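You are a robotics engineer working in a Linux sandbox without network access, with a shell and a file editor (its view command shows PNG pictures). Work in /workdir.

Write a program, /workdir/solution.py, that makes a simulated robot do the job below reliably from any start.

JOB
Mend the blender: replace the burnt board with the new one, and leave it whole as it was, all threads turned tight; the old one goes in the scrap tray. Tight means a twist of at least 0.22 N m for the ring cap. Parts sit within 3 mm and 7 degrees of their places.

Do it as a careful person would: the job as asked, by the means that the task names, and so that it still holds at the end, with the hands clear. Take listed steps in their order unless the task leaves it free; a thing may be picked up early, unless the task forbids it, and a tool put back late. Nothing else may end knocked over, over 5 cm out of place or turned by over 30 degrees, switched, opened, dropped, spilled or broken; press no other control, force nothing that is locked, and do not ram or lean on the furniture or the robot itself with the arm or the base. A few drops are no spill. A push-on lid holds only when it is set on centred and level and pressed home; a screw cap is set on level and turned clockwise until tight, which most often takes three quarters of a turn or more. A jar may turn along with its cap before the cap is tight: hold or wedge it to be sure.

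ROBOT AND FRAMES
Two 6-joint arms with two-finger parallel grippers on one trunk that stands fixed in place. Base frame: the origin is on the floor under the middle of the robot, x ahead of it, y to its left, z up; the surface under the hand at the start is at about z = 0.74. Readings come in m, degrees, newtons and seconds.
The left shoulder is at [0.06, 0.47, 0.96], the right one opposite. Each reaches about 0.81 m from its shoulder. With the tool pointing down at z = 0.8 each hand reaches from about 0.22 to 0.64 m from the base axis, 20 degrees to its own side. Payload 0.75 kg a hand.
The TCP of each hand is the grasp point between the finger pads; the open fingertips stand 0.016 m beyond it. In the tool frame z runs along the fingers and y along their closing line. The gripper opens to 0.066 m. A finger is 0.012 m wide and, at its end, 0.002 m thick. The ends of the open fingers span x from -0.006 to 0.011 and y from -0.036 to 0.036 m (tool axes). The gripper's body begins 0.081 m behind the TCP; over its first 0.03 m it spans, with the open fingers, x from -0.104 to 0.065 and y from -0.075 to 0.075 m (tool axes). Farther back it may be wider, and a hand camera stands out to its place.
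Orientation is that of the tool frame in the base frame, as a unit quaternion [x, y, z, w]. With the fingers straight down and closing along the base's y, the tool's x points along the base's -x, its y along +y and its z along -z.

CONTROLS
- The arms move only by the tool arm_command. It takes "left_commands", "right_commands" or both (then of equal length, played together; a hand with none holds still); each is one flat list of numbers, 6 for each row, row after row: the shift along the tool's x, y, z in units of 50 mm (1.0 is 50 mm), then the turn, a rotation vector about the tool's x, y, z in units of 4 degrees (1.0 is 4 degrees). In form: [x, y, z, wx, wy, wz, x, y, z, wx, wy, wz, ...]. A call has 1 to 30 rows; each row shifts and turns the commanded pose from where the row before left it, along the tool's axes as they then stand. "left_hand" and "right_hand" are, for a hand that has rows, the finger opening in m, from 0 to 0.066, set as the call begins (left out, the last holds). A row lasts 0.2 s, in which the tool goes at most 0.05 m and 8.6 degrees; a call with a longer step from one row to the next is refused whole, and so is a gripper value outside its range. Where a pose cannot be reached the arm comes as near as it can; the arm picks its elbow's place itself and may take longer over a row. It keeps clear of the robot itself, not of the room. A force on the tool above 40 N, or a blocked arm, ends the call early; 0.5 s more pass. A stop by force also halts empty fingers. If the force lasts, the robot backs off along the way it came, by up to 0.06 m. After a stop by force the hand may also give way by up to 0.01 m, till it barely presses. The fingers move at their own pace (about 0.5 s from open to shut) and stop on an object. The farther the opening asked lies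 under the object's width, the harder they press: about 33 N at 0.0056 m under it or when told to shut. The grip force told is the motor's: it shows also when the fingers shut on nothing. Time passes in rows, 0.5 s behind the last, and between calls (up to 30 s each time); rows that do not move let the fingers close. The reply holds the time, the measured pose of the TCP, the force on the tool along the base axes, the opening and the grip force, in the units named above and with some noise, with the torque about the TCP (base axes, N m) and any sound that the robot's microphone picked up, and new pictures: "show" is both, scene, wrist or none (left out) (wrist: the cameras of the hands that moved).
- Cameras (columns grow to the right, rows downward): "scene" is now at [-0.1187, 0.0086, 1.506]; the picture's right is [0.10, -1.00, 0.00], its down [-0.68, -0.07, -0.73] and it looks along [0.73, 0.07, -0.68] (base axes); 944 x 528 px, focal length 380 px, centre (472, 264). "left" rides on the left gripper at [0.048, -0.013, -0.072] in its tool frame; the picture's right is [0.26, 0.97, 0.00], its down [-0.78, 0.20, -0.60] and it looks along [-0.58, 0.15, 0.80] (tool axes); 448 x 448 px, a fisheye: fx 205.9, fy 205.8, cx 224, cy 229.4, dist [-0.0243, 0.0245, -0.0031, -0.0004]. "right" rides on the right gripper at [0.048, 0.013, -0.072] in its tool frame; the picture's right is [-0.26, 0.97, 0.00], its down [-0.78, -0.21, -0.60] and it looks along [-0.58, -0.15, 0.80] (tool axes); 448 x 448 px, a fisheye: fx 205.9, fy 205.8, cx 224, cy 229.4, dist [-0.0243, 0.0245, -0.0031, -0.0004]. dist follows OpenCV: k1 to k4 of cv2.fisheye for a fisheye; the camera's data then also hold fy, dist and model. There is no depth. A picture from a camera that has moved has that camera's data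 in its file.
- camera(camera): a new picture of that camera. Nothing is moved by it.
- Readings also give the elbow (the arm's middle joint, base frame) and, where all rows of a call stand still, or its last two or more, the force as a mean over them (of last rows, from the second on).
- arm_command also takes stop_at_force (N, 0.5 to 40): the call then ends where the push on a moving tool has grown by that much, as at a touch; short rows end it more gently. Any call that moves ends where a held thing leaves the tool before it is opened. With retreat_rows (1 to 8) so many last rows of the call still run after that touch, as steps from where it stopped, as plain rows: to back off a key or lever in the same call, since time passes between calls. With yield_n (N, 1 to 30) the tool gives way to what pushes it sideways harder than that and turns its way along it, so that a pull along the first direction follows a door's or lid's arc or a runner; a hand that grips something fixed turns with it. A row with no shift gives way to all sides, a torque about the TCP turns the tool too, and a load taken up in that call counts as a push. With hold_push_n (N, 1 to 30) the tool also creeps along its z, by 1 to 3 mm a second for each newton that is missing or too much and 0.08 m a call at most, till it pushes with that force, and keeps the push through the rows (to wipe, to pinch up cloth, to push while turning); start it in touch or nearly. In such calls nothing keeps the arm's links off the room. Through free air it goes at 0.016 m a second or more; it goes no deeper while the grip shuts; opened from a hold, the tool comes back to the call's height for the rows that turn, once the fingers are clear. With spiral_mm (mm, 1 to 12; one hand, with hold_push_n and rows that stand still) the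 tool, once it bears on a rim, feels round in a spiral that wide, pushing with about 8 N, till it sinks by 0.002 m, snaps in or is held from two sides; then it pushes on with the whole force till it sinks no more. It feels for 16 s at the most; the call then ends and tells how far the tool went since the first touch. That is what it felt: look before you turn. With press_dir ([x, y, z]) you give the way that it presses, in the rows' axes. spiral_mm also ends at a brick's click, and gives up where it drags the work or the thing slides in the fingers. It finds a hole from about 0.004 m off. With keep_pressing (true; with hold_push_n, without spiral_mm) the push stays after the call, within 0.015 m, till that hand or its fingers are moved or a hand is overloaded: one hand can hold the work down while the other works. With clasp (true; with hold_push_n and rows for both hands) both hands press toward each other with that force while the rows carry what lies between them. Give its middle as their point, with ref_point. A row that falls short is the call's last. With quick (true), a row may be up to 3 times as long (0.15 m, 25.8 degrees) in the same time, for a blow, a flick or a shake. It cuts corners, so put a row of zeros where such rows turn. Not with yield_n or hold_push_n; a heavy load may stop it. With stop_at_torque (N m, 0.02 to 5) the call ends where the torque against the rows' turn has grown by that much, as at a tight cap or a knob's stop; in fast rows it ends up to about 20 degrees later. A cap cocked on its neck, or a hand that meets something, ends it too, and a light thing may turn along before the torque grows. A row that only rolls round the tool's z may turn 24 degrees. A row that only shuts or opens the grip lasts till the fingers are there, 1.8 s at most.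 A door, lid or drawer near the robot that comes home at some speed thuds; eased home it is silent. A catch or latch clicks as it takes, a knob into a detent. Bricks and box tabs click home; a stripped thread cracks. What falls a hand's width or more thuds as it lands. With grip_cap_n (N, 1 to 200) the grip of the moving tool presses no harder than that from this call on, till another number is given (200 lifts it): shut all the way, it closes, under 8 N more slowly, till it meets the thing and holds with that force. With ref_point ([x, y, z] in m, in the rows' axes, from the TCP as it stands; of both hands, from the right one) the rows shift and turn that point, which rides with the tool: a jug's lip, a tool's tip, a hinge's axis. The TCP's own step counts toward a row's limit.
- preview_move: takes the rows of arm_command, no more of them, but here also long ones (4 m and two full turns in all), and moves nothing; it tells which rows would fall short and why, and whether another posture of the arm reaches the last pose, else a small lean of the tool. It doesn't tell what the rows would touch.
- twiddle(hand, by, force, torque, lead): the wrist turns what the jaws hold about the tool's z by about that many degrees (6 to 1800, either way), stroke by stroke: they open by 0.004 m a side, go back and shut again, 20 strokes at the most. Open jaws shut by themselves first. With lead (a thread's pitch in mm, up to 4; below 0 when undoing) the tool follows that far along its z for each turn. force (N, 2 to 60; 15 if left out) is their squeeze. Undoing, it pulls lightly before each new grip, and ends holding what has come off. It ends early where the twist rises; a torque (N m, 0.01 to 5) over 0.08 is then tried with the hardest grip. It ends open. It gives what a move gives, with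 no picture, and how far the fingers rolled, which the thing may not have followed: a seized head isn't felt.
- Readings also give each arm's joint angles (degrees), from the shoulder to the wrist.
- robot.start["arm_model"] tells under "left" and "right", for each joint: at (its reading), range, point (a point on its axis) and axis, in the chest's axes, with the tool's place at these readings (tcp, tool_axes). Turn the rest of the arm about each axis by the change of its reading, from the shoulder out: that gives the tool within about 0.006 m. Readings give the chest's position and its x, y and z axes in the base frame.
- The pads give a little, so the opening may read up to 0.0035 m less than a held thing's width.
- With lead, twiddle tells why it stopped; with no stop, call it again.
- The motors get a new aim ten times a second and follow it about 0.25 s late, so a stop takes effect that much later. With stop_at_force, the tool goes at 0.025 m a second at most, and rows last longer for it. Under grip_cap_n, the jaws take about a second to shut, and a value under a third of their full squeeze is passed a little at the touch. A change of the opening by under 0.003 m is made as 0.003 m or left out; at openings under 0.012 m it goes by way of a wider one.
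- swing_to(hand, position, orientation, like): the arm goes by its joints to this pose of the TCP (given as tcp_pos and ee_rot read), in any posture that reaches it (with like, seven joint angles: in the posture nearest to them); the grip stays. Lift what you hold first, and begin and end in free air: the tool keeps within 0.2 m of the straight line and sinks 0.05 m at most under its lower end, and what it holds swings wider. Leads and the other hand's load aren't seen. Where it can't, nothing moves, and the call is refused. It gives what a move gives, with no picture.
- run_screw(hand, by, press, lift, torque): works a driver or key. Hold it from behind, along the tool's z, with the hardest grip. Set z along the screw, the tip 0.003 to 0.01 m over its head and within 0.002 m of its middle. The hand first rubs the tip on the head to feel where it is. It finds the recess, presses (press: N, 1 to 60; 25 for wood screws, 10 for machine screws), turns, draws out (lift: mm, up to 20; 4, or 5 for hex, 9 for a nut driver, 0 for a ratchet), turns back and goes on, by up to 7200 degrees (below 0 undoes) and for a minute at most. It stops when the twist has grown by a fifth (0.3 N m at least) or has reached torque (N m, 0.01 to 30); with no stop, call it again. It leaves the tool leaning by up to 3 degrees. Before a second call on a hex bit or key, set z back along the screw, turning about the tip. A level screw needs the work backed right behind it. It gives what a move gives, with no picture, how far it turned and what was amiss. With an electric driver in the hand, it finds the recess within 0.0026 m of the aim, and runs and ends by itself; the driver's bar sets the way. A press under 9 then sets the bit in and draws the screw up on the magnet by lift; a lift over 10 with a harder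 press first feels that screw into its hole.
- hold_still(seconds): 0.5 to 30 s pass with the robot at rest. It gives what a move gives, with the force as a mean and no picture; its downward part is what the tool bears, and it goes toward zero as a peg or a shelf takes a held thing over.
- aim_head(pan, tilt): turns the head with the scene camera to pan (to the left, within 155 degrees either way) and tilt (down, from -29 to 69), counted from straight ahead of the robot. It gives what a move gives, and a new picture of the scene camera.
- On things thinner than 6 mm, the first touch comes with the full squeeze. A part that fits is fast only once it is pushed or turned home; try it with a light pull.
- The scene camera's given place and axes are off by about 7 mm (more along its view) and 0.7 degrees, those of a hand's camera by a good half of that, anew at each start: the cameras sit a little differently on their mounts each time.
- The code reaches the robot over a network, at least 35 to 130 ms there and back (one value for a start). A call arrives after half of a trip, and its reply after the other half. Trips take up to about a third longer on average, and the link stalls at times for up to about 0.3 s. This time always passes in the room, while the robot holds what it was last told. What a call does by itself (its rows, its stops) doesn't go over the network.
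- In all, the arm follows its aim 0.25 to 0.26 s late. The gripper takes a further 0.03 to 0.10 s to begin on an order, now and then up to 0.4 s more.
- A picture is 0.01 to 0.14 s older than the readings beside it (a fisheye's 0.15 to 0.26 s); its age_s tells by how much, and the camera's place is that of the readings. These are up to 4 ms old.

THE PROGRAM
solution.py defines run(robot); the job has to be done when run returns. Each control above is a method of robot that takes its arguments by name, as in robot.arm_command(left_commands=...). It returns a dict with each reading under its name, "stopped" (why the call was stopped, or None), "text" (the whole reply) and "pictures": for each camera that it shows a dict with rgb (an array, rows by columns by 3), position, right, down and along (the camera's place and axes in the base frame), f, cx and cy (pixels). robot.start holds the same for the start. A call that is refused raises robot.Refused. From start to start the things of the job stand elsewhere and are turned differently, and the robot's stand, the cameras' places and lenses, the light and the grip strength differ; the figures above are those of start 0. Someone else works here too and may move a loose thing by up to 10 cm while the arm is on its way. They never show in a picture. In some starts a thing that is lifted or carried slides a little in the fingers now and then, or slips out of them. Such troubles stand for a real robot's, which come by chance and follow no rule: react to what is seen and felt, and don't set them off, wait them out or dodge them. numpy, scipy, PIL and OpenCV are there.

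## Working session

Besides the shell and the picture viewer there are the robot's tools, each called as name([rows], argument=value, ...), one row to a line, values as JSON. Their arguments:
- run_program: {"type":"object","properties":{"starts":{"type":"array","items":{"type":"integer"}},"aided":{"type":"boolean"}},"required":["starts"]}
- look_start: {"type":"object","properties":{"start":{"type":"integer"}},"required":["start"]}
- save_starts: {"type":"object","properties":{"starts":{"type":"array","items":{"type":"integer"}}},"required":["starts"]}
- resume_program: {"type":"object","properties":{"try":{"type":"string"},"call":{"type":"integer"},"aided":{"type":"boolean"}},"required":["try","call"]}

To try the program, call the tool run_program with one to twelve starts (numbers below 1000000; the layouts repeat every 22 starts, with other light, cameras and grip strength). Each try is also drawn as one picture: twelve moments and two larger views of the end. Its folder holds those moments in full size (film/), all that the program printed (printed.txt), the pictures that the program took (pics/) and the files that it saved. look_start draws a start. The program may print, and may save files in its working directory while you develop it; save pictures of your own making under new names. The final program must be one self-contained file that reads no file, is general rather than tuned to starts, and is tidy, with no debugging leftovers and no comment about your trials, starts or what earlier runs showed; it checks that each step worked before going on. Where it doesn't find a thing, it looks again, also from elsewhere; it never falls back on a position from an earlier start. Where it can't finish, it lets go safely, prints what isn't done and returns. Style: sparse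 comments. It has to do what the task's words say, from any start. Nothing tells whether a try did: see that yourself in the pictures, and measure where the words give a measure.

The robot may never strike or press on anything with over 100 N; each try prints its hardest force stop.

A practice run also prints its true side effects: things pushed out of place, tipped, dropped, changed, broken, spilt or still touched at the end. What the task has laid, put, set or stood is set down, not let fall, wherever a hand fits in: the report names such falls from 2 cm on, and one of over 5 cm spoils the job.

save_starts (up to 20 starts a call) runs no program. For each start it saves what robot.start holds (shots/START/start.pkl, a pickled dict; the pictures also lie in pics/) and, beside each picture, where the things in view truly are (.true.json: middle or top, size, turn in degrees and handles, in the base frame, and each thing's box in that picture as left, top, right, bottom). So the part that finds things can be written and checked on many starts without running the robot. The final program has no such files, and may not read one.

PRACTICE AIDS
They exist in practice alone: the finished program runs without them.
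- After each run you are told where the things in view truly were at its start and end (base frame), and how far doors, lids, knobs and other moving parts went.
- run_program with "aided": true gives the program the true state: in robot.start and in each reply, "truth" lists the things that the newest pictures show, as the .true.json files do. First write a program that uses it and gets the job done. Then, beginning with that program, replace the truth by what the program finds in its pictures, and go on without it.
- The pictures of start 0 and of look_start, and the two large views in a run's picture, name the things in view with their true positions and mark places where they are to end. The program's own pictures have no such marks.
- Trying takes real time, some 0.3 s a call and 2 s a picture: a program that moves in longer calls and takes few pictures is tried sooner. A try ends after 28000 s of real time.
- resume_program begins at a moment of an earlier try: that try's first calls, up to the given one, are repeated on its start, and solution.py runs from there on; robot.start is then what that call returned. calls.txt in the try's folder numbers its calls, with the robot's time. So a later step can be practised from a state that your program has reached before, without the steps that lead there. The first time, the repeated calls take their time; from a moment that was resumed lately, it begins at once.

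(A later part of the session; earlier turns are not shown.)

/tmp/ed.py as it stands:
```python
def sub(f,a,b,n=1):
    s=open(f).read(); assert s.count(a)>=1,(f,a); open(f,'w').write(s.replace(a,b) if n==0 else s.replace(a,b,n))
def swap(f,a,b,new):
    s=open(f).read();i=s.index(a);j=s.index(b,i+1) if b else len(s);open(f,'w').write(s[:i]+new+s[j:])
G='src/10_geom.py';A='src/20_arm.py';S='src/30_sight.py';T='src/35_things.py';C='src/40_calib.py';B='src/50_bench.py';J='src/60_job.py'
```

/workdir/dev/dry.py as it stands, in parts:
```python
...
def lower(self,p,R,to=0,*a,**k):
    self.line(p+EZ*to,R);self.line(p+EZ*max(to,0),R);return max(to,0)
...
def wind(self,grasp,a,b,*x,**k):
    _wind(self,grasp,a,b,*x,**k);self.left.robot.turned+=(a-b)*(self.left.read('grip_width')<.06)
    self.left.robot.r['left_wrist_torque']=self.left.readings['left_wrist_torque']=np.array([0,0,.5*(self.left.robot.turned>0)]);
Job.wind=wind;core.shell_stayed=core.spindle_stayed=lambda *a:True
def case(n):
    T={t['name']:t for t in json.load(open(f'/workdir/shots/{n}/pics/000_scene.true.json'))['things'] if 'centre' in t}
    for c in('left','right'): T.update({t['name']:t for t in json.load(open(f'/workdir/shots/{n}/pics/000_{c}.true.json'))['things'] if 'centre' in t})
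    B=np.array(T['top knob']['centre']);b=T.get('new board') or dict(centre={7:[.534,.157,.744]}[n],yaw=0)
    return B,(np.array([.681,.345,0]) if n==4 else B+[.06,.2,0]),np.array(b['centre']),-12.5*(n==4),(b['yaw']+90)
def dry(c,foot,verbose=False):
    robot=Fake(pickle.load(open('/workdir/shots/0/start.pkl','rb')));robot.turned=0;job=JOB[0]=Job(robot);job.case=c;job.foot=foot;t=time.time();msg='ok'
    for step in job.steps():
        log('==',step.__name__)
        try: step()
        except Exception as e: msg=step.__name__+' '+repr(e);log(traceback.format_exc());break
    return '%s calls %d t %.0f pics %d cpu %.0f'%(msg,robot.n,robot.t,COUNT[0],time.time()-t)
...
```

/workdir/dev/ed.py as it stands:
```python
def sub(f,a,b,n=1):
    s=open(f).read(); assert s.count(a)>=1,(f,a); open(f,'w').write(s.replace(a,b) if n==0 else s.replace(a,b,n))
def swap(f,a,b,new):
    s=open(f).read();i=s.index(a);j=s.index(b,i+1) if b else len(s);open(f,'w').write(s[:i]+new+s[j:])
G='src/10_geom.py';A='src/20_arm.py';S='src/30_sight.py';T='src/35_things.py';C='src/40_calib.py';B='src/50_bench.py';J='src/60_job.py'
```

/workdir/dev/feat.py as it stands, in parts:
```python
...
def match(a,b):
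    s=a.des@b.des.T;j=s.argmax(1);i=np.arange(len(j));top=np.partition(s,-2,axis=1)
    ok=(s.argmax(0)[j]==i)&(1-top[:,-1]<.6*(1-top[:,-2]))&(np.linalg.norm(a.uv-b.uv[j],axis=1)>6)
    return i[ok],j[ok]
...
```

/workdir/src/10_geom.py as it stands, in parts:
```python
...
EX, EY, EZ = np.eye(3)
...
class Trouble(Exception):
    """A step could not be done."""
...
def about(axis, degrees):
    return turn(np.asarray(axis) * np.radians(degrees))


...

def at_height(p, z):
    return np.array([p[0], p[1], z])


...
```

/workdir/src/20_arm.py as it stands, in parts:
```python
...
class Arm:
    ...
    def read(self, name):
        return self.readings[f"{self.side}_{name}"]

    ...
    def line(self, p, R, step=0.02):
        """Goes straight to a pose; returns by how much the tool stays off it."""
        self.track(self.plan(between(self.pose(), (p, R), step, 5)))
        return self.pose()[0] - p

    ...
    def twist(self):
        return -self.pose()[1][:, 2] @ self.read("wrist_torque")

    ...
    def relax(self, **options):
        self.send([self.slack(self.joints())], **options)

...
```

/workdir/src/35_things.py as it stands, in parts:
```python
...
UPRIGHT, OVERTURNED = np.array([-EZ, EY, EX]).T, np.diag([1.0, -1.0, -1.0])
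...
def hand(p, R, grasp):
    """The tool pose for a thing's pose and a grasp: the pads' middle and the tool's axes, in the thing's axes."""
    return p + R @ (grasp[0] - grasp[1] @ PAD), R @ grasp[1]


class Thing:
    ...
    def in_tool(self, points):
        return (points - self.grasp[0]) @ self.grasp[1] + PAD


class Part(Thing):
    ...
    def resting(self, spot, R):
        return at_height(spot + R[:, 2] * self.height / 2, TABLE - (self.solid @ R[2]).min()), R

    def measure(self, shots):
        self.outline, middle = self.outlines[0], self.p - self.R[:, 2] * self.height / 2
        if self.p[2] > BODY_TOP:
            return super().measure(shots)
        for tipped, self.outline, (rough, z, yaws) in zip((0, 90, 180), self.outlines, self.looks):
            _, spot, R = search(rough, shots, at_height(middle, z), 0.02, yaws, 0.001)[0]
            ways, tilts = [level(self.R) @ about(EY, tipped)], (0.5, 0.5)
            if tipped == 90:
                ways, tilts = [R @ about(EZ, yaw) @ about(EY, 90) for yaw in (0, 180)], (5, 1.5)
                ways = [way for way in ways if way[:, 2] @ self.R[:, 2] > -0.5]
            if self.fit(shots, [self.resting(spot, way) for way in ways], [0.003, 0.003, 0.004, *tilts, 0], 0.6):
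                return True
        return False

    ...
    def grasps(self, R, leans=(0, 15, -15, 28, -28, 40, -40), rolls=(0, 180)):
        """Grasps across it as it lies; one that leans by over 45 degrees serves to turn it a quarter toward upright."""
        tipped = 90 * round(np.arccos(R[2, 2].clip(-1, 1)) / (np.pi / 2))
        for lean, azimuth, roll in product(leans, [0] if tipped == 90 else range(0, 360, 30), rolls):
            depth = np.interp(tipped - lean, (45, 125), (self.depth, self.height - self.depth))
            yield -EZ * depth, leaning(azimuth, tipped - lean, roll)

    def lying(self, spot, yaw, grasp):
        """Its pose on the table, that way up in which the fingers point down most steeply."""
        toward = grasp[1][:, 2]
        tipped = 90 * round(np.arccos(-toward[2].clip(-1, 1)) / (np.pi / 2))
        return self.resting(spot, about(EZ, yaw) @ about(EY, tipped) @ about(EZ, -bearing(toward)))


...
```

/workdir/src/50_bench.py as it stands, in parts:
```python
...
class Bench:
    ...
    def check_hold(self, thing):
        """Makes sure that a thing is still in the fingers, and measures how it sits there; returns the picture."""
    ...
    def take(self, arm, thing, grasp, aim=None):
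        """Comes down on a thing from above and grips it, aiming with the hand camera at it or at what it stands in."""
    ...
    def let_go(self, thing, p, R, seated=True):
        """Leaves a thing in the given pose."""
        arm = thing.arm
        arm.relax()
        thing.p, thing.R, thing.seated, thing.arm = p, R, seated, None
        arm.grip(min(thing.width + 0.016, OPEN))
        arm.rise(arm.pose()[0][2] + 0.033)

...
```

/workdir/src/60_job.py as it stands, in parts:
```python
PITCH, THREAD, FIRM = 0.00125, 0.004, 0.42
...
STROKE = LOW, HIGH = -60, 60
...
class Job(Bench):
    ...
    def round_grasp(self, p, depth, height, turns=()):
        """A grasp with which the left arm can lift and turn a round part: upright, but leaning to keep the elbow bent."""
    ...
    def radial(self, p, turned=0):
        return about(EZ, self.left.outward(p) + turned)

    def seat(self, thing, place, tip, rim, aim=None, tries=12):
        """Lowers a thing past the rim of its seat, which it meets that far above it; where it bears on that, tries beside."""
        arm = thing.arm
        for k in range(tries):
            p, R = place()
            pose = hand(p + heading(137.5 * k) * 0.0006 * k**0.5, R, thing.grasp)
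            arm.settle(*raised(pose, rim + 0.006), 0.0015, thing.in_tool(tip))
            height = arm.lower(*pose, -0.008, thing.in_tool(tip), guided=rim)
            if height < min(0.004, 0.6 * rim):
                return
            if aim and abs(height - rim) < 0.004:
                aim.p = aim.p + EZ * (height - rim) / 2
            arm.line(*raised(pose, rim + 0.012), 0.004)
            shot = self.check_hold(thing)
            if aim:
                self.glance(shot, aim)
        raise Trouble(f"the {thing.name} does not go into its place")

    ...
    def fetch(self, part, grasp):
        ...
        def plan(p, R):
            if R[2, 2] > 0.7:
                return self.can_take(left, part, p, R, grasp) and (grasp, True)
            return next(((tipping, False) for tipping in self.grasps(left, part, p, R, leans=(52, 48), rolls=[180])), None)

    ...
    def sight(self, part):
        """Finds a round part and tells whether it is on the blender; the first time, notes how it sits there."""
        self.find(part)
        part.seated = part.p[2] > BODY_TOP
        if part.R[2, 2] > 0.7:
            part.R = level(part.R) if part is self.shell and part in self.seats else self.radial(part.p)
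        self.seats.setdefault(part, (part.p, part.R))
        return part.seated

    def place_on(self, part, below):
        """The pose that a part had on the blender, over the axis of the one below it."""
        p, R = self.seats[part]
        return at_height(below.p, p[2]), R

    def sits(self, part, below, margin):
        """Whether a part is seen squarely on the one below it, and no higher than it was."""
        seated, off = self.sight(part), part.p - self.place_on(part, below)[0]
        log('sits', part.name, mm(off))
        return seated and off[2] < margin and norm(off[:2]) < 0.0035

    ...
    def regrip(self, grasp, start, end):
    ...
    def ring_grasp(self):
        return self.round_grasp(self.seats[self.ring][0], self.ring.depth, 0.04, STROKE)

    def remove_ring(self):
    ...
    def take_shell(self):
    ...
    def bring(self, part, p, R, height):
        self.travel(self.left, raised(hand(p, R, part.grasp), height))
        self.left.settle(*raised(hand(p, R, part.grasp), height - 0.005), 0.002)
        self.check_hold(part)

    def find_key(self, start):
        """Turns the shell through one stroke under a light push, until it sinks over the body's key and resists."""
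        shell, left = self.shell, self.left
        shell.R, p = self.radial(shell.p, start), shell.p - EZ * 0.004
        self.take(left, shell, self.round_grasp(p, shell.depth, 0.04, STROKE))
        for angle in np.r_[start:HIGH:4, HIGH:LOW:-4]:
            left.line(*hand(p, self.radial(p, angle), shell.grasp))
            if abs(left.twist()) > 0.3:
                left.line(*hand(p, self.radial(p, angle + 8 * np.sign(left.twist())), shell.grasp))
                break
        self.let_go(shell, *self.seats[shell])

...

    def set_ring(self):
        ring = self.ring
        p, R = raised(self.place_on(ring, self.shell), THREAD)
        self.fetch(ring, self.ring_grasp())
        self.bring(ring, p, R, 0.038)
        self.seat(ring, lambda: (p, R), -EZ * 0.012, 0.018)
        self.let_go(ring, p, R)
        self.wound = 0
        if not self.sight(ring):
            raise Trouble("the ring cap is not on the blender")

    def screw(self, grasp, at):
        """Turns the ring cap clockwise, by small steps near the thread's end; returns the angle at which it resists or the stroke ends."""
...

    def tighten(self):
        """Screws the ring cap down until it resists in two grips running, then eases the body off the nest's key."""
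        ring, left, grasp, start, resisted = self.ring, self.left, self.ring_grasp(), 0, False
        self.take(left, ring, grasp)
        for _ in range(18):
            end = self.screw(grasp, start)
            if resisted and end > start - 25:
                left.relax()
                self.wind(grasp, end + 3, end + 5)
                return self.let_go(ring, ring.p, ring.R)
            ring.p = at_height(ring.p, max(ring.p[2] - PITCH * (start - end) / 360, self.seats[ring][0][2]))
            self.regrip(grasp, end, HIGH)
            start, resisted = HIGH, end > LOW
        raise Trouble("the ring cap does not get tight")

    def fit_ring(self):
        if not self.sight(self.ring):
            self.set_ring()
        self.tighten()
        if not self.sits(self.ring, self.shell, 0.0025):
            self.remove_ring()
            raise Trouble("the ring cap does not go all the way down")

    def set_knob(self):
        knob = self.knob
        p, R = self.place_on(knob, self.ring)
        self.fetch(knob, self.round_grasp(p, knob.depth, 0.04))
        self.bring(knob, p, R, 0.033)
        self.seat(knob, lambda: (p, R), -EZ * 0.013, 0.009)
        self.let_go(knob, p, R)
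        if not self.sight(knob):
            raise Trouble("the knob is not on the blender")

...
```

```bash
cd /workdir && grep -v "line ->\|pic \|refine\|grip ->" runs/068_start6/log.txt | cut -c1-210 | head -120
```

```text
== CHECKPOINT fit_shell call 855 t 1738.9 real 107 cpu 0
find shell
  inspect shell (390.0 600.0 815.0)[yaw 0.0 z [ 0.  0. 90.]] 
    travel -> l (372.1 612.0 881.8) err (2.9 1.0 6.9) q [-32.   2. 124.  17.  46.  64.]
    travel -> l (392.2 595.5 885.0) err (-1.1 0.1 4.4) q [-21.   8. 114.  -1.  57. -83.]
    search [('0.11', '(388.0 582.0 815.0)', 0)]
    search [('0.39', '(407.0 582.0 768.0)', 174)]
  inspect -> True shell (370.8 580.3 766.1)[yaw 179.3 z [-88.7   0.1  -1.3]] 
find -> None shell (370.8 580.3 766.1)[yaw 179.3 z [-88.7   0.1  -1.3]] 
sits shell (-47.6 461.8 -173.7)
take shell (370.8 580.3 766.1)[yaw 179.3 z [-88.7   0.1  -1.3]] 
  travel -> l (375.7 580.2 816.1) err (4.8 2.9 7.2) q [-35.  15. 153. -42. -45.   9.]
  glance shell (370.8 580.3 766.1)[yaw 179.3 z [-88.7   0.1  -1.3]] 
  glance -> None shell (370.0 580.9 766.7)[yaw 179.4 z [-88.6   0.1  -1.4]] 
  lower (374.9 580.9 776.7)
  lower -> (0.5)
take -> None shell (370.0 580.9 766.7)[yaw 179.4 z [-88.6   0.1  -1.4]] 
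put shell grasp (0.2 -0.5 -12.5)
  travel -> l (311.2 439.7 854.3) err (1.2 1.9 3.5) q [-19.   8. 133.  36.  65.  38.]
  check_hold shell grasp (0.2 -0.5 -12.5)
  check_hold ->  shell (310.8 431.8 865.2)[yaw -99.9 z [-0.6  0.6 89.1]]  grasp (-0.3 -0.4 -14.2)
  lower (311.4 440.1 807.5)
  lower -> (3.7)
  let_go shell grasp (-0.3 -0.4 -14.2)
  let_go -> None shell (310.0 430.0 815.0)[yaw -99.7 z [ 0.  0. 90.]] 
put -> None shell (310.0 430.0 815.0)[yaw -99.7 z [ 0.  0. 90.]] 
find shell
  inspect shell (310.0 430.0 815.0)[yaw -99.7 z [ 0.  0. 90.]] 
    travel -> l (300.7 449.4 881.8) err (2.8 -0.1 -2.0) q [ -6. -14. 144.  19.  45.  58.]
    travel -> l (309.6 425.0 885.0) err (-0.2 0.5 1.5) q [ 10.  -9. 136.  -1.  53. -83.]
    search [('0.41', '(311.0 431.0 815.0)', 0)]
  inspect -> True shell (310.9 430.7 812.5)[yaw -99.7 z [ 0.   0.1 89.9]] 
find -> None shell (310.9 430.7 812.5)[yaw -99.7 z [ 0.   0.1 89.9]] 
take shell (310.9 430.7 812.5)[yaw -99.7 z [ 0.   0.1 89.9]] 
  travel -> l (310.4 428.0 852.3) err (4.3 -0.5 5.5) q [  7.  -4. 138.   5.  46. -96.]
  glance shell (310.9 430.7 812.5)[yaw -99.7 z [ 0.   0.1 89.9]] 
  glance -> None shell (310.8 430.8 813.1)[yaw -99.7 z [ 0.   0.1 89.9]] 
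  lower (310.3 428.1 812.9)
  lower -> (0.1)
take -> None shell (310.8 430.8 813.1)[yaw -99.7 z [ 0.   0.1 89.9]] 
travel -> l (421.7 115.4 1052.6) err (-2.2 2.9 6.7) q [44. 28. 50. -1. 97.  0.]
check_hold shell grasp (1.7 0.2 -11.9)
check_hold ->  shell (417.3 119.7 1052.0)[yaw -44.5 z [ 1.6 -0.1 88.4]]  grasp (2.3 -0.0 -13.5)
lower (422.1 114.8 938.0)
lower -> (22.3)
check_hold shell grasp (2.3 -0.0 -13.5)
check_hold ->  shell (417.6 119.8 961.3)[yaw -44.4 z [ 1.   0.1 89. ]]  grasp (2.2 -0.1 -13.3)
seat shell grasp (2.2 -0.1 -13.3)
  lower (422.0 114.8 938.2)
  lower -> (5.9)
  check_hold shell grasp (2.2 -0.1 -13.3)
  check_hold ->  shell (418.9 118.7 959.0)[yaw -44.4 z [ 0.   0.2 89.8]]  grasp (2.2 -0.0 -13.3)
  lower (421.7 115.2 938.1)
  lower -> (5.5)
  check_hold shell grasp (2.2 -0.0 -13.3)
  check_hold ->  shell (415.7 118.9 957.8)[yaw -44.4 z [ 0.1  0.2 89.8]]  grasp (2.1 -0.1 -13.2)
  lower (422.1 113.9 938.3)
  lower -> (5.0)
  check_hold shell grasp (2.1 -0.1 -13.2)
  check_hold ->  shell (417.2 118.0 958.2)[yaw -44.6 z [ 0.1  0.2 89.8]]  grasp (2.0 -0.1 -13.1)
  lower (422.6 115.6 938.3)
  lower -> (5.4)
  check_hold shell grasp (2.0 -0.1 -13.1)
  check_hold ->  shell (418.4 120.4 959.4)[yaw -44.4 z [ 0.2 -0.  89.8]]  grasp (2.6 0.0 -13.8)
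  lower (421.4 114.2 937.6)
  lower -> (5.7)
  check_hold shell grasp (2.6 0.0 -13.8)
  check_hold ->  shell (418.7 117.3 959.2)[yaw -44.5 z [ 0.8  0.3 89.2]]  grasp (2.6 -0.0 -13.8)
  lower (423.7 113.7 937.6)
  lower -> (6.2)
  check_hold shell grasp (2.6 -0.0 -13.8)
  check_hold ->  shell (419.6 117.8 957.6)[yaw -44.6 z [-0.2  0.3 89.6]]  grasp (1.9 -0.2 -13.3)
Traceback (most recent call last):
  File "/workdir/src/60_job.py", line 554, in persist
    step()
    ~~~~^^
  File "/workdir/src/60_job.py", line 433, in fit_shell
    self.seat(shell, lambda: (p, R), foot, 0.006, tries=6)
    ~~~~~~~~~^^^^^^^^^^^^^^^^^^^^^^^^^^^^^^^^^^^^^^^^^^^^^
  File "/workdir/dev/core.py", line 33, in wrapper
    try: r=g(self,*a,**k)
           ~^^^^^^^^^^^^^
  File "/workdir/src/60_job.py", line 125, in seat
    raise Trouble(f"the {thing.name} does not go into its place")
core.Trouble: the shell does not go into its place

put shell grasp (1.9 -0.2 -13.3)
  travel -> l (309.1 425.0 858.4) err (3.6 -0.8 4.9) q [  9.  -5. 137.   3.  47. -91.]
  check_hold shell grasp (1.9 -0.2 -13.3)
  check_hold ->  shell (313.6 429.3 865.1)[yaw -97.9 z [ 0.1  1.1 88.9]]  grasp (1.9 -0.0 -13.3)
  lower (309.3 425.0 813.4)
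  lower -> (-0.4)
  let_go shell grasp (1.9 -0.0 -13.3)
  let_go -> None shell (310.0 430.0 815.0)[yaw -97.7 z [ 0.  0. 90.]] 
put -> None shell (310.0 430.0 815.0)[yaw -97.7 z [ 0.  0. 90.]] 
find shell
  inspect shell (310.0 430.0 815.0)[yaw -97.7 z [ 0.  0. 90.]] 
    travel -> l (300.7 449.4 881.8) err (1.3 -0.4 -2.2) q [ -5. -14. 144.  18.  45.  59.]
    travel -> l (309.6 425.0 885.0) err (-0.4 0.5 2.3) q [ 10.  -9. 136.  -1.  53. -83.]
    search [('0.39', '(309.0 432.0 815.0)', 0)]
  inspect -> True shell (309.5 432.0 812.1)[yaw -97.7 z [-0.   0.1 89.9]] 
find -> None shell (309.5 432.0 812.1)[yaw -97.7 z [-0.   0.1 89.9]] 
sits shell (-109.0 313.5 -127.7)
take shell (309.5 432.0 812.1)[yaw -97.7 z [ 0.  0. 90.]] 
  travel -> l (309.1 429.2 851.9) err (2.8 -0.8 5.4) q [  6.  -4. 138.   5.  46. -95.]
  glance shell (309.5 432.0 812.1)[yaw -97.7 z [ 0.  0. 90.]] 
  glance -> None shell (309.7 432.2 813.0)[yaw -97.7 z [ 0.   0.  89.9]] 
  lower (309.3 429.4 812.7)
  lower -> (0.2)
take -> None shell (309.7 432.2 813.0)[yaw -97.7 z [ 0.   0.  89.9]] 
travel -> l (421.0 116.4 1052.7) err (0.2 2.6 7.4) q [44. 28. 50. -0. 97.  0.]
check_hold shell grasp (0.5 0.4 -11.9)
check_hold ->  shell (417.6 120.3 1052.7)[yaw -44.6 z [ 0.9  0.  89.1]]  grasp (1.6 0.0 -14.0)
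lower (421.6 115.4 937.5)
lower -> (21.9)
check_hold shell grasp (1.6 0.0 -14.0)
check_hold ->  shell (417.2 119.6 961.4)[yaw -44.6 z [ 1.   0.1 89. ]]  grasp (1.6 0.0 -14.0)
seat shell grasp (1.6 0.0 -14.0)
  lower (421.7 115.4 937.5)
  lower -> (6.0)
```

View /workdir/runs/068_start6/film.png

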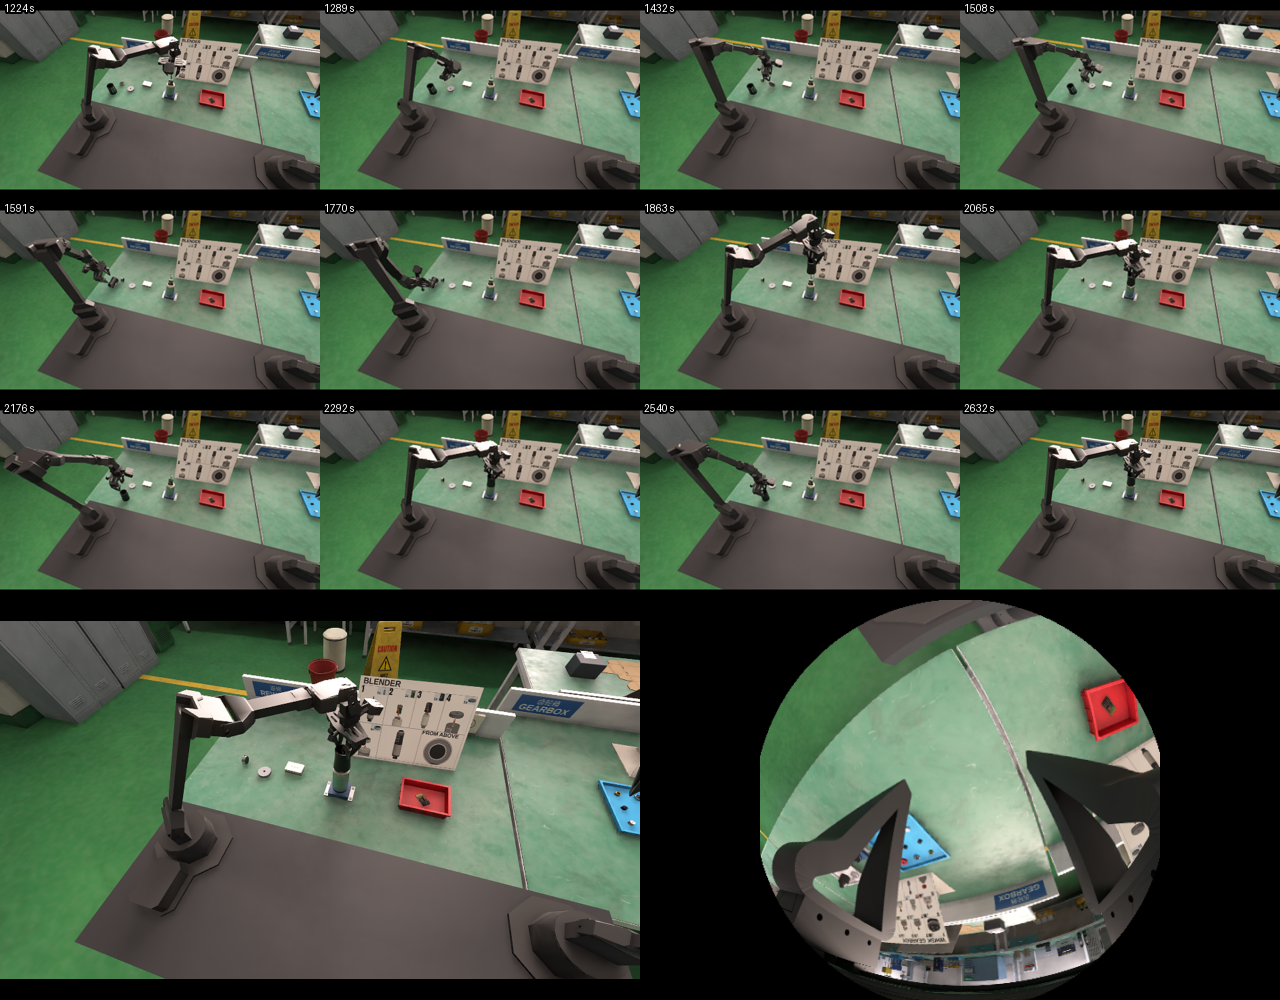

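```bash
cd /workdir && python - <<'E'
import glob,re,collections,numpy as np
S=collections.defaultdict(list)
for f in sorted(glob.glob('/workdir/runs/06[46]_*/log.txt')):
    L=open(f).read().splitlines();hs=[];on=False
    for i,l in enumerate(L):
        m=re.match(r'\s*inspect -> True (knob|ring cap|shell) \((\S+) (\S+) (\S+?)\).*z \[(\S+), (\S+)\]$',l)
        if m: S[m[1],float(m[4])>873].append(round(float(m[4])-1e3*float(m[6]),1))
        if l.startswith('seat shell'): on=True
        if l.startswith('seat ->'): on=False
        if on and 'lower ->' in l: hs.append(l.split()[-1])
    print(f.split('/')[-2],hs,end='; ')
print()
for k,v in sorted(S.items()): print(k,len(v),'%.1f sd %.1f'%(np.mean(v),np.std(v)),min(v),max(v))
E
```

```text
064_start0 ['(1.5)']; 064_start10 ['(1.9)']; 064_start2 ['(1.8)']; 064_start5 ['(1.4)']; 064_start6 ['(2.2)']; 064_start8 ['(1.3)']; 066_start11 []; 066_start13 ['(1.9)']; 066_start14 ['(5.5)', '(3.4)']; 066_start15 ['(2.0)']; 066_start16 ['(2.7)']; 066_start18 ['(1.5)']; 066_start23 ['(1.7)']; 066_start25 ['(2.5)']; 066_start29 ['(0.8)']; 066_start31 ['(1.5)']; 066_start34 ['(2.5)']; 066_start39 ['(1.1)']; 
('knob', False) 17 0.1 sd 0.8 -1.6 1.1
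('knob', True) 55 -0.4 sd 0.6 -1.5 1.1
('ring cap', False) 20 -0.4 sd 1.1 -3.3 1.6
('ring cap', True) 52 -0.4 sd 0.5 -1.6 0.7
('shell', False) 19 -0.9 sd 1.0 -2.9 1.4
('shell', True) 36 -1.0 sd 1.0 -4.7 0.5
```

```bash
cd /workdir && python - <<'E'
import glob,re
for f in sorted(glob.glob('/workdir/runs/06[46]_*/log.txt')):
    L=open(f).read().splitlines();o=[];pics=[]
    for i,l in enumerate(L):
        if l.strip().startswith('pic '): pics.append(l.split()[1])
        m=re.match(r'\s*inspect -> True (shell) \((\S+) (\S+) (\S+?)\).*z \[(\S+), (\S+)\]$',l)
        if m: o.append((round(float(m[4])-1e3*float(m[6]),1),L[i-1].split()[1],pics[-1]))
    print(f.split('/')[-2],o)
E
```

```text
064_start0 [(0.1, '0.60', '51'), (-0.4, '0.80', '77'), (0.3, '0.64', '82')]
064_start10 [(-0.6, '0.86', '52'), (-2.9, '0.94', '78'), (-1.3, '0.83', '83')]
064_start2 [(-0.6, '0.74', '49'), (-0.7, '0.94', '76'), (-0.9, '0.73', '81')]
064_start5 [(0.2, '0.74', '49'), (-0.3, '0.92', '75'), (0.1, '0.70', '80')]
064_start6 [(-1.2, '0.84', '49'), (-2.1, '0.98', '75'), (-1.8, '0.85', '80')]
064_start8 [(-0.3, '0.76', '45'), (1.4, '0.77', '72'), (-0.2, '0.69', '77')]
066_start11 [(-0.6, '0.69', '66'), (-1.8, '0.92', '120')]
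066_start13 [(-1.2, '0.74', '48'), (-0.5, '0.97', '74'), (-1.7, '0.79', '79')]
066_start14 [(-0.7, '0.89', '51'), (-1.5, '0.97', '77'), (-4.7, '0.76', '83'), (-0.8, '0.85', '86')]
066_start15 [(-0.8, '0.72', '44'), (-0.7, '0.85', '72'), (-0.9, '0.72', '77')]
066_start16 [(-1.7, '0.77', '44'), (-1.0, '0.92', '70'), (-1.7, '0.76', '75')]
066_start18 [(-0.8, '0.76', '48'), (0.3, '0.87', '74'), (-0.6, '0.76', '79')]
066_start23 [(-0.6, '0.73', '48'), (-0.8, '0.92', '74'), (-0.7, '0.79', '79')]
066_start25 [(-1.0, '0.72', '49'), (-1.7, '0.96', '76'), (-3.1, '0.75', '81')]
066_start29 [(-1.0, '0.75', '50'), (-0.4, '0.91', '76'), (0.1, '0.90', '81'), (-1.5, '0.76', '86')]
066_start31 [(-0.4, '0.89', '49'), (-1.3, '0.98', '75'), (-0.9, '0.88', '80')]
066_start34 [(-1.7, '0.82', '44'), (-0.9, '0.95', '70'), (-2.3, '0.81', '75')]
066_start39 [(0.5, '0.82', '48'), (-2.2, '0.99', '77'), (0.2, '0.83', '82')]
```

```bash
cd /workdir && python - <<'E'
import sys; sys.path.insert(0,'dev')
from ed import *
sub(J,'def seat(self, thing, place, tip, rim, aim=None, tries=12):','def seat(self, thing, place, tip, rim, aim=None, lenience=0.0):')
sub(J,'for k in range(tries):','for k in range(12):')
sub(J,'if height < min(0.004, 0.6 * rim):','if height < min(0.004, 0.6 * rim) + k * lenience:')
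swap(J,'    def find_key(','    def set_ring','''    def set_shell(self):
        shell, foot = self.shell, -EZ * self.shell.height
        p, R = self.place_on(shell, self.body)
        self.take_shell()
        self.bring(shell, p, R, 0.113)
        if self.left.lower(*hand(p, R, shell.grasp), 0.022, shell.in_tool(foot), 0.007) > 0.03:
            raise Trouble("the shell does not go over the board")
        self.check_hold(shell)
        self.seat(shell, lambda: (p, R), foot, 0.006, lenience=0.001)
        self.let_go(shell, p, R)

    def finds_key(self, start):
        """Turns the shell through one stroke under a light push; tells whether the body's key has stopped it."""
        shell, left = self.shell, self.left
        if not self.sight(shell):
            raise Trouble("the shell is not on the blender")
        shell.R = self.radial(shell.p, start)
        p = at_height(shell.p, min(shell.p[2], self.seats[shell][0][2] + 0.001) - 0.002)
        self.take(left, shell, self.round_grasp(p, shell.depth, 0.04, STROKE))
        for angle in np.r_[start:HIGH:4, HIGH:LOW:-4]:
            left.line(*hand(p, self.radial(p, angle), shell.grasp))
            if stopped := abs(left.twist()) > 0.3:
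                left.line(*hand(p, self.radial(p, angle + 8 * np.sign(left.twist())), shell.grasp))
                break
        self.let_go(shell, *self.seats[shell])
        return stopped

    def fit_shell(self):
        if not self.sits(self.shell, self.body, 0.003):
            self.set_shell()
        if not (any(map(self.finds_key, (0, HIGH, HIGH, HIGH))) and self.sits(self.shell, self.body, 0.003)):
            raise Trouble("the shell does not sit right")

''')
E
grep -n "find_key" dev/*.py
```

```text
(no output)
```

resume_program(try="067_start6", call=855, aided=true)

```text
start 6: the program ran to its end; ended at 7222 s after 3539 calls; force stops 0; side effects: rw cap is still touched; picture: runs/069_start6/film.png
truly, at the start (base frame, m): new board middle [0.481, 0.225, 0.744], turned 4.0 degrees; handle shell middle [0.42, 0.12, 0.903], turned -90.0 degrees; ring cap middle [0.42, 0.12, 0.947], turned -90.0 degrees; top knob middle [0.42, 0.12, 0.96], turned -90.0 degrees; scrap tray top [0.46, -0.18, 0.744], turned -90.0 degrees; blender body middle [0.42, 0.12, 0.854], turned -90.0 degrees; scrap tray middle [0.46, -0.18, 0.757], turned -90.0 degrees; board block middle [0.48, 0.32, 0.748], turned -90.0 degrees
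truly, at the end (base frame, m): handle shell middle [0.42, 0.12, 0.904], turned -98.0 degrees; ring cap middle [0.421, 0.119, 0.947], turned 16.0 degrees; top knob middle [0.46, 0.526, 0.759], turned 0.0 degrees; burnt board middle [0.462, -0.179, 0.749], turned 126.0 degrees; scrap tray top [0.46, -0.18, 0.744], turned -90.0 degrees; blender body middle [0.42, 0.12, 0.855], turned -93.0 degrees; board block middle [0.48, 0.32, 0.748], turned -92.0 degrees; scrap tray middle [0.46, -0.18, 0.757], turned -90.0 degrees; leaflet middle [0.72, -0.077, 0.873], turned -86.0 degrees
fit_ring: the ring cap does not get tight
fit_ring: the ring cap does not get tight
fit_ring: the ring cap does not get tight
fit_ring: the ring cap does not get tight
fit_ring: the ring cap does not get tight
FAILED in fit_ring Trouble('given up')
```

```bash
cd /workdir && awk '/CHECKPOINT fit_ring/{exit} {print}' runs/069_start6/log.txt | grep -v "pic \|refine\|grip ->\|search\|travel\|check_hold\|glance" | sed -n '16,400p' | awk '/line ->/{n++; if(n%3) next} {print}' | cut -c1-170 | tail -90; grep CHECKPOINT runs/069_start6/log.txt; grep "wind ->" runs/069_start6/log.txt | sed -n '1~12p' | head -30 | cut -c1-170
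```

```text
  line -> l (423.3 113.8 994.7) err (0.2 -0.2 -1.4) F [3.9, -4.7, 3.6] Tz 0.02
  line -> l (423.1 114.0 969.9) err (0.5 0.4 2.1) F [2.0, -2.2, 1.9] Tz -0.07
lower -> (20.5)
seat shell grasp (2.4 0.1 -14.3)
  line -> l (422.3 114.9 949.2) err (0.2 -0.5 1.3) F [9.6, -11.2, 1.4] Tz -0.06
  lower (422.3 114.9 937.2)
    line -> l (421.8 115.4 941.5) err (0.0 -0.5 1.7) F [9.5, -9.0, 2.3] Tz 0.00
  lower -> (5.4)
  line -> l (422.3 114.9 955.2) err (-0.1 0.8 -2.0) F [-8.9, 8.3, -3.4] Tz 0.02
  lower (421.8 115.2 937.2)
    line -> l (421.8 115.2 942.5) err (0.1 0.1 0.7) F [1.5, -1.0, 6.6] Tz 0.01
  lower -> (5.7)
  line -> l (422.3 114.1 949.4) err (-0.8 0.4 -1.6) F [-8.2, 8.4, -2.9] Tz -0.06
  lower (422.3 114.1 937.4)
    line -> l (423.0 113.4 943.4) err (0.4 -0.4 0.4) F [-6.2, 5.8, -0.7] Tz 0.00
  lower -> (5.3)
seat -> None shell (417.4 118.7 956.5)[yaw -44.6 z [ 0.4  0.1 89.6]]  grasp (2.2 0.0 -14.0)
let_go shell grasp (2.2 0.0 -14.0)
let_go -> None shell (418.4 118.5 939.8)[yaw -44.5 z [ 0.  0. 90.]] 
find shell
  inspect shell (418.4 118.5 939.8)[yaw -44.5 z [ 0.  0. 90.]] 
  inspect -> True shell (412.7 118.9 941.8)[yaw -44.5 z [ 0.1  0.2 89.8]] 
find -> None shell (412.7 118.9 941.8)[yaw -44.5 z [ 0.1  0.2 89.8]] 
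take shell (412.7 118.9 941.8)[yaw -44.9 z [ 0.  0. 90.]] 
  line -> l (415.2 116.4 973.3) err (1.4 -1.0 -1.4) F [-0.9, 1.3, 2.9] Tz 0.02
  lower (415.5 117.0 942.1)
    line -> l (415.6 116.9 956.5) err (0.2 1.1 -1.9) F [5.5, -6.6, 1.8] Tz 0.01
    line -> l (415.5 117.0 945.7) err (-0.2 0.3 -0.6) F [2.1, -1.9, 4.1] Tz 0.03
  lower -> (-2.2)
take -> None shell (412.9 119.5 942.6)[yaw -44.9 z [ 0.2  0.1 89.7]] 
line -> l (414.2 117.8 934.9) err (0.4 -0.3 3.7) F [-0.7, 0.8, 9.1] Tz -0.11
line -> l (414.4 118.1 934.9) err (0.5 -0.2 3.6) F [2.0, -1.9, 10.4] Tz -0.11
line -> l (414.5 118.5 934.9) err (-0.1 -0.8 3.8) F [5.1, -5.3, 11.1] Tz -0.18
line -> l (414.6 118.9 934.9) err (-0.1 -1.2 3.8) F [0.7, -3.4, 9.7] Tz -0.07
line -> l (414.5 119.3 934.9) err (-0.3 -1.6 4.1) F [2.3, -3.6, 8.5] Tz -0.16
line -> l (414.5 119.4 934.9) err (-0.1 -1.6 4.0) F [4.1, -4.8, 10.9] Tz 0.04
line -> l (414.6 119.0 934.9) err (-0.9 -1.5 3.7) F [5.4, -5.9, 12.0] Tz 0.07
line -> l (414.5 118.6 934.9) err (0.5 -1.6 3.3) F [4.6, -5.3, 14.5] Tz 0.16
line -> l (414.4 118.2 934.9) err (0.1 -0.6 3.5) F [2.9, -1.9, 10.1] Tz 0.09
line -> l (414.3 117.9 934.9) err (0.5 0.2 3.5) F [4.1, -3.1, 12.5] Tz 0.16
line -> l (414.0 117.6 934.9) err (0.9 1.1 3.6) F [-1.5, 2.5, 10.0] Tz 0.14
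line -> l (413.7 117.3 934.9) err (1.5 1.5 3.7) F [-2.7, 5.3, 5.9] Tz 0.13
line -> l (413.3 117.2 934.9) err (2.1 2.1 4.0) F [-5.1, 5.7, 6.7] Tz 0.03
line -> l (412.9 117.1 934.9) err (3.0 2.8 3.9) F [-2.8, 4.7, 7.8] Tz 0.12
line -> l (412.5 117.0 934.9) err (4.0 3.1 3.9) F [1.8, 1.0, 12.5] Tz 0.13
let_go shell grasp (-1.7 0.1 -15.4)
let_go -> None shell (418.1 118.5 939.8)[yaw -44.5 z [ 0.  0. 90.]] 
find shell
  inspect shell (418.1 118.5 939.8)[yaw -44.5 z [ 0.  0. 90.]] 
  inspect -> True shell (412.4 118.3 940.8)[yaw -44.5 z [ 0.1  0.2 89.8]] 
find -> None shell (412.4 118.3 940.8)[yaw -44.5 z [ 0.1  0.2 89.8]] 
take shell (412.4 118.3 940.8)[yaw 15.1 z [ 0.  0. 90.]] 
  line -> l (416.1 120.2 959.5) err (-0.2 -0.2 -0.1) F [0.6, 0.7, -0.7] Tz -0.02
  lower (416.3 120.0 941.5)
    line -> l (416.3 120.0 945.4) err (0.4 0.7 1.4) F [1.5, -1.0, 4.3] Tz -0.01
  lower -> (0.3)
take -> None shell (412.9 119.0 942.0)[yaw 15.1 z [ 0.3 -0.  89.7]] 
line -> l (415.0 119.5 938.8) err (0.7 0.4 2.7) F [3.5, -2.8, 9.5] Tz 0.07
line -> l (415.2 118.9 938.8) err (0.5 0.7 2.8) F [-3.9, 3.4, 5.8] Tz 0.06
line -> l (415.3 118.3 938.8) err (1.1 1.5 2.8) F [-4.5, 4.4, 5.6] Tz 0.09
line -> l (415.2 117.7 938.8) err (1.7 1.7 2.6) F [3.3, -2.2, 12.4] Tz 0.13
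line -> l (415.1 117.2 938.8) err (2.4 1.8 3.3) F [-5.5, 5.9, 1.7] Tz 0.07
line -> l (414.8 116.6 938.8) err (2.8 3.1 3.2) F [-1.5, 4.0, 7.5] Tz 0.08
line -> l (414.4 116.2 938.8) err (3.7 3.5 3.7) F [-0.6, 1.8, 8.8] Tz 0.12
line -> l (413.9 115.8 938.8) err (4.9 3.6 3.7) F [2.8, 0.8, 10.3] Tz 0.11
line -> l (413.4 115.5 938.8) err (5.3 3.7 4.4) F [2.8, 0.5, 9.6] Tz 0.08
line -> l (412.8 115.4 938.8) err (5.0 4.0 4.2) F [5.0, -2.1, 9.6] Tz 0.17
let_go shell grasp (-0.8 0.7 -11.5)
let_go -> None shell (418.1 118.5 939.8)[yaw -44.5 z [ 0.  0. 90.]] 
find shell
  inspect shell (418.1 118.5 939.8)[yaw -44.5 z [ 0.  0. 90.]] 
  inspect -> True shell (412.7 118.8 941.8)[yaw -44.5 z [ 0.1  0.1 89.9]] 
find -> None shell (412.7 118.8 941.8)[yaw -44.5 z [ 0.1  0.1 89.9]] 
take shell (412.7 118.8 941.8)[yaw 15.1 z [ 0.  0. 90.]] 
  line -> l (416.8 120.3 959.9) err (-0.2 -0.4 0.3) F [4.4, -4.1, 1.7] Tz 0.00
  lower (416.7 120.4 941.9)
    line -> l (416.7 120.4 951.2) err (0.1 0.2 -1.6) F [2.1, -1.7, 3.5] Tz 0.03
  lower -> (-1.3)
take -> None shell (413.2 119.4 942.4)[yaw 15.1 z [ 0.2  0.  89.8]] 
line -> l (416.1 120.2 937.3) err (0.9 0.7 3.1) F [2.8, -3.3, 11.1] Tz -0.01
line -> l (416.3 119.4 937.3) err (0.8 0.9 3.3) F [-6.0, 6.9, 5.6] Tz 0.12
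line -> l (416.4 118.7 937.3) err (1.6 1.2 2.9) F [-1.2, 2.4, 6.3] Tz 0.09
line -> l (416.3 117.9 937.3) err (3.7 2.2 2.1) F [4.5, -1.6, 8.7] Tz 0.55
let_go shell grasp (0.1 0.5 -13.0)
let_go -> None shell (418.1 118.5 939.8)[yaw -44.5 z [ 0.  0. 90.]] 
find shell
  inspect shell (418.1 118.5 939.8)[yaw -44.5 z [ 0.  0. 90.]] 
  inspect -> True shell (418.3 118.1 939.3)[yaw -44.5 z [ 0.1  0.  89.9]] 
find -> None shell (418.3 118.1 939.3)[yaw -44.5 z [ 0.1  0.  89.9]] 
sits shell (-0.1 -0.4 -0.5)
== CHECKPOINT fit_shell call 855 t 1738.9 real 0 cpu 1
== CHECKPOINT fit_ring call 1132 t 2202.7 real 150 cpu 5
wind -> yaw -1.0 tilt 1yaw -98.0 tilt 0 -20 off (-0.7 0.8 0.0) F [9.0, -8.8, 0.9] Tz 0.01 T6 -0.01 lag6 0.2 w 0.0498
wind -> yaw 159.0 tilt yaw -98.0 tilt 40 20 off (0.5 0.1 1.0) F [-9.5, 9.7, 0.1] Tz 0.02 T6 -0.02 lag6 0.2 w 0.0495
wind -> yaw -42.0 tilt yaw -98.0 tilt -60 60 off (0.3 0.1 1.6) F [11.1, -10.9, 1.7] Tz 0.00 T6 -0.00 lag6 -0.3 w 0.0660
wind ->  yaw 97.0 tilt yaw -98.0 tilt -20 -40 off (0.0 0.2 0.6) F [10.2, -11.2, 0.8] Tz 0.03 T6 -0.03 lag6 0.2 w 0.0492
wind ->  yaw -104.0 til yaw -98.0 tilt20 0 off (1.2 -1.5 2.5) F [4.0, -2.5, -2.8] Tz 0.01 T6 -0.01 lag6 0.1 w 0.0492
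wind -> yaw 164.0 tilt yaw -98.0 tilt 32 28 off (-0.2 0.3 -0.2) F [-8.9, 9.4, -0.7] Tz 0.00 T6 -0.00 lag6 0.2 w 0.0492
wind ->  yaw 116.0 tilt yaw -98.0 tilt-16 -20 off (-0.1 -0.0 0.2) F [10.6, -11.6, 1.6] Tz 0.05 T6 -0.05 lag6 -0.0 w 0.0492
wind -> ] yaw 73.0 tiltyaw -98.0 tilt 60 56 off (-0.9 -0.2 0.8) F [6.0, -7.0, -0.6] Tz 0.03 T6 -0.03 lag6 0.3 w 0.0492
wind -> ] yaw 24.0 tilt yaw -98.0 tilt12 8 off (0.4 -0.1 0.3) F [10.6, -11.2, 1.5] Tz 0.03 T6 -0.03 lag6 0.2 w 0.0492
wind -> ] yaw -24.0 til yaw -98.0 tilt-36 -40 off (0.5 0.2 0.1) F [11.1, -10.4, 1.5] Tz 0.04 T6 -0.04 lag6 0.1 w 0.0492
wind -> yaw -67.0 tilt yaw -98.0 tilt 40 36 off (-0.2 0.3 0.1) F [-8.5, 9.5, 0.0] Tz 0.06 T6 -0.06 lag6 0.3 w 0.0492
wind -> yaw -115.0 tiltyaw -98.0 tilt -8 -12 off (-0.0 -0.2 0.1) F [-8.9, 8.3, 0.5] Tz 0.00 T6 -0.00 lag6 0.3 w 0.0492
wind ->  yaw -163.0 til] yaw -98.0 til-56 -60 off (0.4 -0.3 0.1) F [-3.5, 1.1, 6.2] Tz 0.06 T6 -0.06 lag6 0.4 w 0.0492
wind -> yaw 153.0 tilt yaw -98.0 tilt 20 16 off (-0.6 -0.3 0.0) F [-6.8, 6.9, 0.4] Tz 0.06 T6 -0.06 lag6 0.1 w 0.0492
wind -> ] yaw 105.0 til yaw -98.0 tilt-28 -32 off (-0.1 0.6 0.7) F [8.1, -8.8, -0.9] Tz 0.02 T6 -0.02 lag6 0.1 w 0.0492
wind -> ] yaw 61.0 tiltyaw -98.0 tilt 48 44 off (0.6 0.1 0.6) F [3.3, -4.0, 9.6] Tz 0.12 T6 -0.12 lag6 0.5 w 0.0492
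wind ->  yaw 13.0 tilt yaw -99.0 tilt 0 -4 off (0.1 -0.4 0.5) F [2.4, -2.6, 9.4] Tz 0.07 T6 -0.07 lag6 0.6 w 0.0492
wind ->  yaw -35.0 tiltyaw -98.0 tilt -48 -52 off (-0.1 -0.1 0.6) F [11.1, -10.8, 0.6] Tz -0.01 T6 0.01 lag6 0.4 w 0.0492
wind -> yaw -79.0 tilt yaw -98.0 tilt 28 24 off (-0.4 0.1 0.4) F [6.4, -5.9, 1.9] Tz -0.01 T6 0.01 lag6 0.1 w 0.0492
wind ->  yaw -127.0 tilyaw -98.0 tilt -20 -24 off (-0.2 -0.4 0.6) F [6.9, -7.4, 0.0] Tz 0.02 T6 -0.02 lag6 0.1 w 0.0492
wind ->  yaw -172.0 tilyaw -98.0 tilt 56 52 off (0.3 -0.7 1.0) F [11.1, -10.0, 0.9] Tz 0.03 T6 -0.03 lag6 0.2 w 0.0492
wind -> yaw 140.0 tilt yaw -98.0 tilt 8 4 off (0.2 -0.3 0.6) F [11.7, -11.1, 1.6] Tz 0.02 T6 -0.02 lag6 0.1 w 0.0492
wind -> ] yaw 93.0 tilt yaw -98.0 tilt-40 -44 off (-0.3 1.0 0.8) F [8.3, -9.1, 1.4] Tz -0.01 T6 0.01 lag6 0.5 w 0.0492
wind -> ] yaw 48.0 tiltyaw -98.0 tilt 36 32 off (-0.1 -0.1 -0.7) F [-10.5, 8.9, -3.7] Tz -0.01 T6 0.01 lag6 0.1 w 0.0492
wind -> yaw 0.0 tilt 18yaw -98.0 tilt -12 -16 off (-0.2 0.0 -1.0) F [-0.4, 0.9, 3.1] Tz 0.03 T6 -0.03 lag6 0.4 w 0.0492
wind -> yaw -44.0 tilt yaw -98.0 tilt -60 60 off (0.2 -0.1 1.1) F [7.7, -8.3, 0.3] Tz -0.03 T6 0.03 lag6 -0.2 w 0.0660
wind -> yaw -92.0 tilt yaw -98.0 tilt 16 12 off (0.2 0.3 0.3) F [9.8, -11.2, 1.5] Tz 0.06 T6 -0.06 lag6 0.3 w 0.0492
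wind -> ] yaw -140.0 ti yaw -98.0 tilt-32 -36 off (-0.1 0.6 0.5) F [-8.9, 9.3, -0.6] Tz 0.02 T6 -0.02 lag6 0.4 w 0.0492
wind -> ] yaw 175.0 tilyaw -98.0 tilt 44 40 off (0.4 -0.7 1.6) F [-9.4, 9.4, -0.7] Tz 0.04 T6 -0.04 lag6 0.2 w 0.0492
wind ->  yaw 128.0 tiltyaw -99.0 tilt -4 -8 off (0.2 0.4 1.2) F [-0.8, 0.8, 4.8] Tz 0.05 T6 -0.05 lag6 0.4 w 0.0492
```

```bash
cd /workdir && python - <<'E'
import sys; sys.path.insert(0,'dev')
from ed import *
swap(J,'    def finds_key(','    def set_ring','''    def feel(self, p, start, end):
        """Turns the held shell by small steps; returns the angle at which it resists, if it does."""
        sense = np.sign(end - start)
        for angle in np.arange(start, end, 3 * sense):
            self.left.line(*hand(p, self.radial(p, angle), self.shell.grasp))
            if -sense * self.left.twist() > 0.3:
                return angle
        return None

    def finds_key(self):
        """Turns the shell through a stroke under a light push; if the body's key stops it both ways, leaves it midway."""
        shell, left = self.shell, self.left
        if not self.sight(shell):
            raise Trouble("the shell is not on the blender")
        shell.R, p = self.radial(shell.p, HIGH / 2), self.place_on(shell, self.body)[0] - EZ * 0.002
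        self.take(left, shell, self.round_grasp(p, shell.depth, 0.04, STROKE))
        one = self.feel(p, HIGH / 2, LOW)
        other = None if one is None else self.feel(p, one, one + 36)
        if other is not None:
            left.line(*hand(p, self.radial(p, (one + other) / 2), shell.grasp))
        self.let_go(shell, p, shell.R)
        return other is not None

    def fit_shell(self):
        if not self.sits(self.shell, self.body, 0.003):
            self.set_shell()
        if not (any(self.finds_key() for _ in range(6)) and self.sits(self.shell, self.body, 0.003)):
            raise Trouble("the shell does not sit right")

''')
swap(J,'    def tighten(','    def set_knob','''    def tighten(self):
        """Screws the ring cap down until it resists in two grips running; tells whether it came to that."""
        ring, left, grasp, start, resisted = self.ring, self.left, self.ring_grasp(), 0, False
        self.take(left, ring, grasp)
        for _ in range(18):
            end = self.screw(grasp, start)
            if tight := resisted and end > start - 25:
                # Ease the body off the nest's key.
                left.relax()
                self.wind(grasp, end + 3, end + 5)
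                break
            ring.p = at_height(ring.p, max(ring.p[2] - PITCH * (start - end) / 360, self.seats[ring][0][2]))
            self.regrip(grasp, end, HIGH)
            start, resisted = HIGH, end > LOW
        self.let_go(ring, ring.p, ring.R)
        return tight

    def fit_ring(self):
        ring = self.ring
        if not self.sight(ring):
            self.set_ring()
        if not self.tighten():
            # It looks the same either way up, but its thread takes only one way.
            self.remove_ring()
            ring.p, ring.R = ring.resting(ring.p, ring.R @ OVERTURNED)
            raise Trouble("the ring cap does not get tight")
        if not self.sits(ring, self.shell, 0.0025):
            self.remove_ring()
            raise Trouble("the ring cap does not go all the way down")

''')
sub(T,'''        for tipped, self.outline, (rough, z, yaws) in zip((0, 90, 180), self.outlines, self.looks):
''','''        attitudes = zip((0, 90, 180), self.outlines, self.looks)
        for tipped, self.outline, (rough, z, yaws) in sorted(attitudes, key=lambda way: way[0] != attitude(self.R[:, 2])):
''')
sub(T,'''        tipped = 90 * round(np.arccos(R[2, 2].clip(-1, 1)) / (np.pi / 2))
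''','''        tipped = attitude(R[:, 2])
''')
sub(T,'''        tipped = 90 * round(np.arccos(-toward[2].clip(-1, 1)) / (np.pi / 2))
        return self.resting(spot, about(EZ, yaw) @ about(EY, tipped) @''','''        return self.resting(spot, about(EZ, yaw) @ about(EY, attitude(-toward)) @''')
sub(G,'def at_height(p, z):','''def attitude(axis):
    """How far an axis is tipped from straight up, to the nearest right angle."""
    return 90 * round(np.arccos(axis[2].clip(-1, 1)) / (np.pi / 2))


def at_height(p, z):''')
sub(J,'        if part.R[2, 2] > 0.7:\n','        if not attitude(part.R[:, 2]):\n')
sub(J,'            if R[2, 2] > 0.7:\n','            if not attitude(R[:, 2]):\n')
sub('dev/dry.py','def case(n):','Job.feel=lambda s,p,a,b:(s.left.line(*hand(p,s.radial(p,b),s.shell.grasp)),a-9*(a>b)+18*(a<b))[1]\ndef case(n):')
E
grep -n "level" src/20_arm.py
```

```text
218:        level = height = self.error(p, R, point)[2]
220:            level = max(min(level, height) - step, to)
221:            before, height = height, level + self.steer(p + EZ * level, R, point, 0.3 * (level > guided))[2]
222:            if height < to + 0.001 or height - level > 0.007 or (self.bears() and before - height < 0.6 * step):
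```

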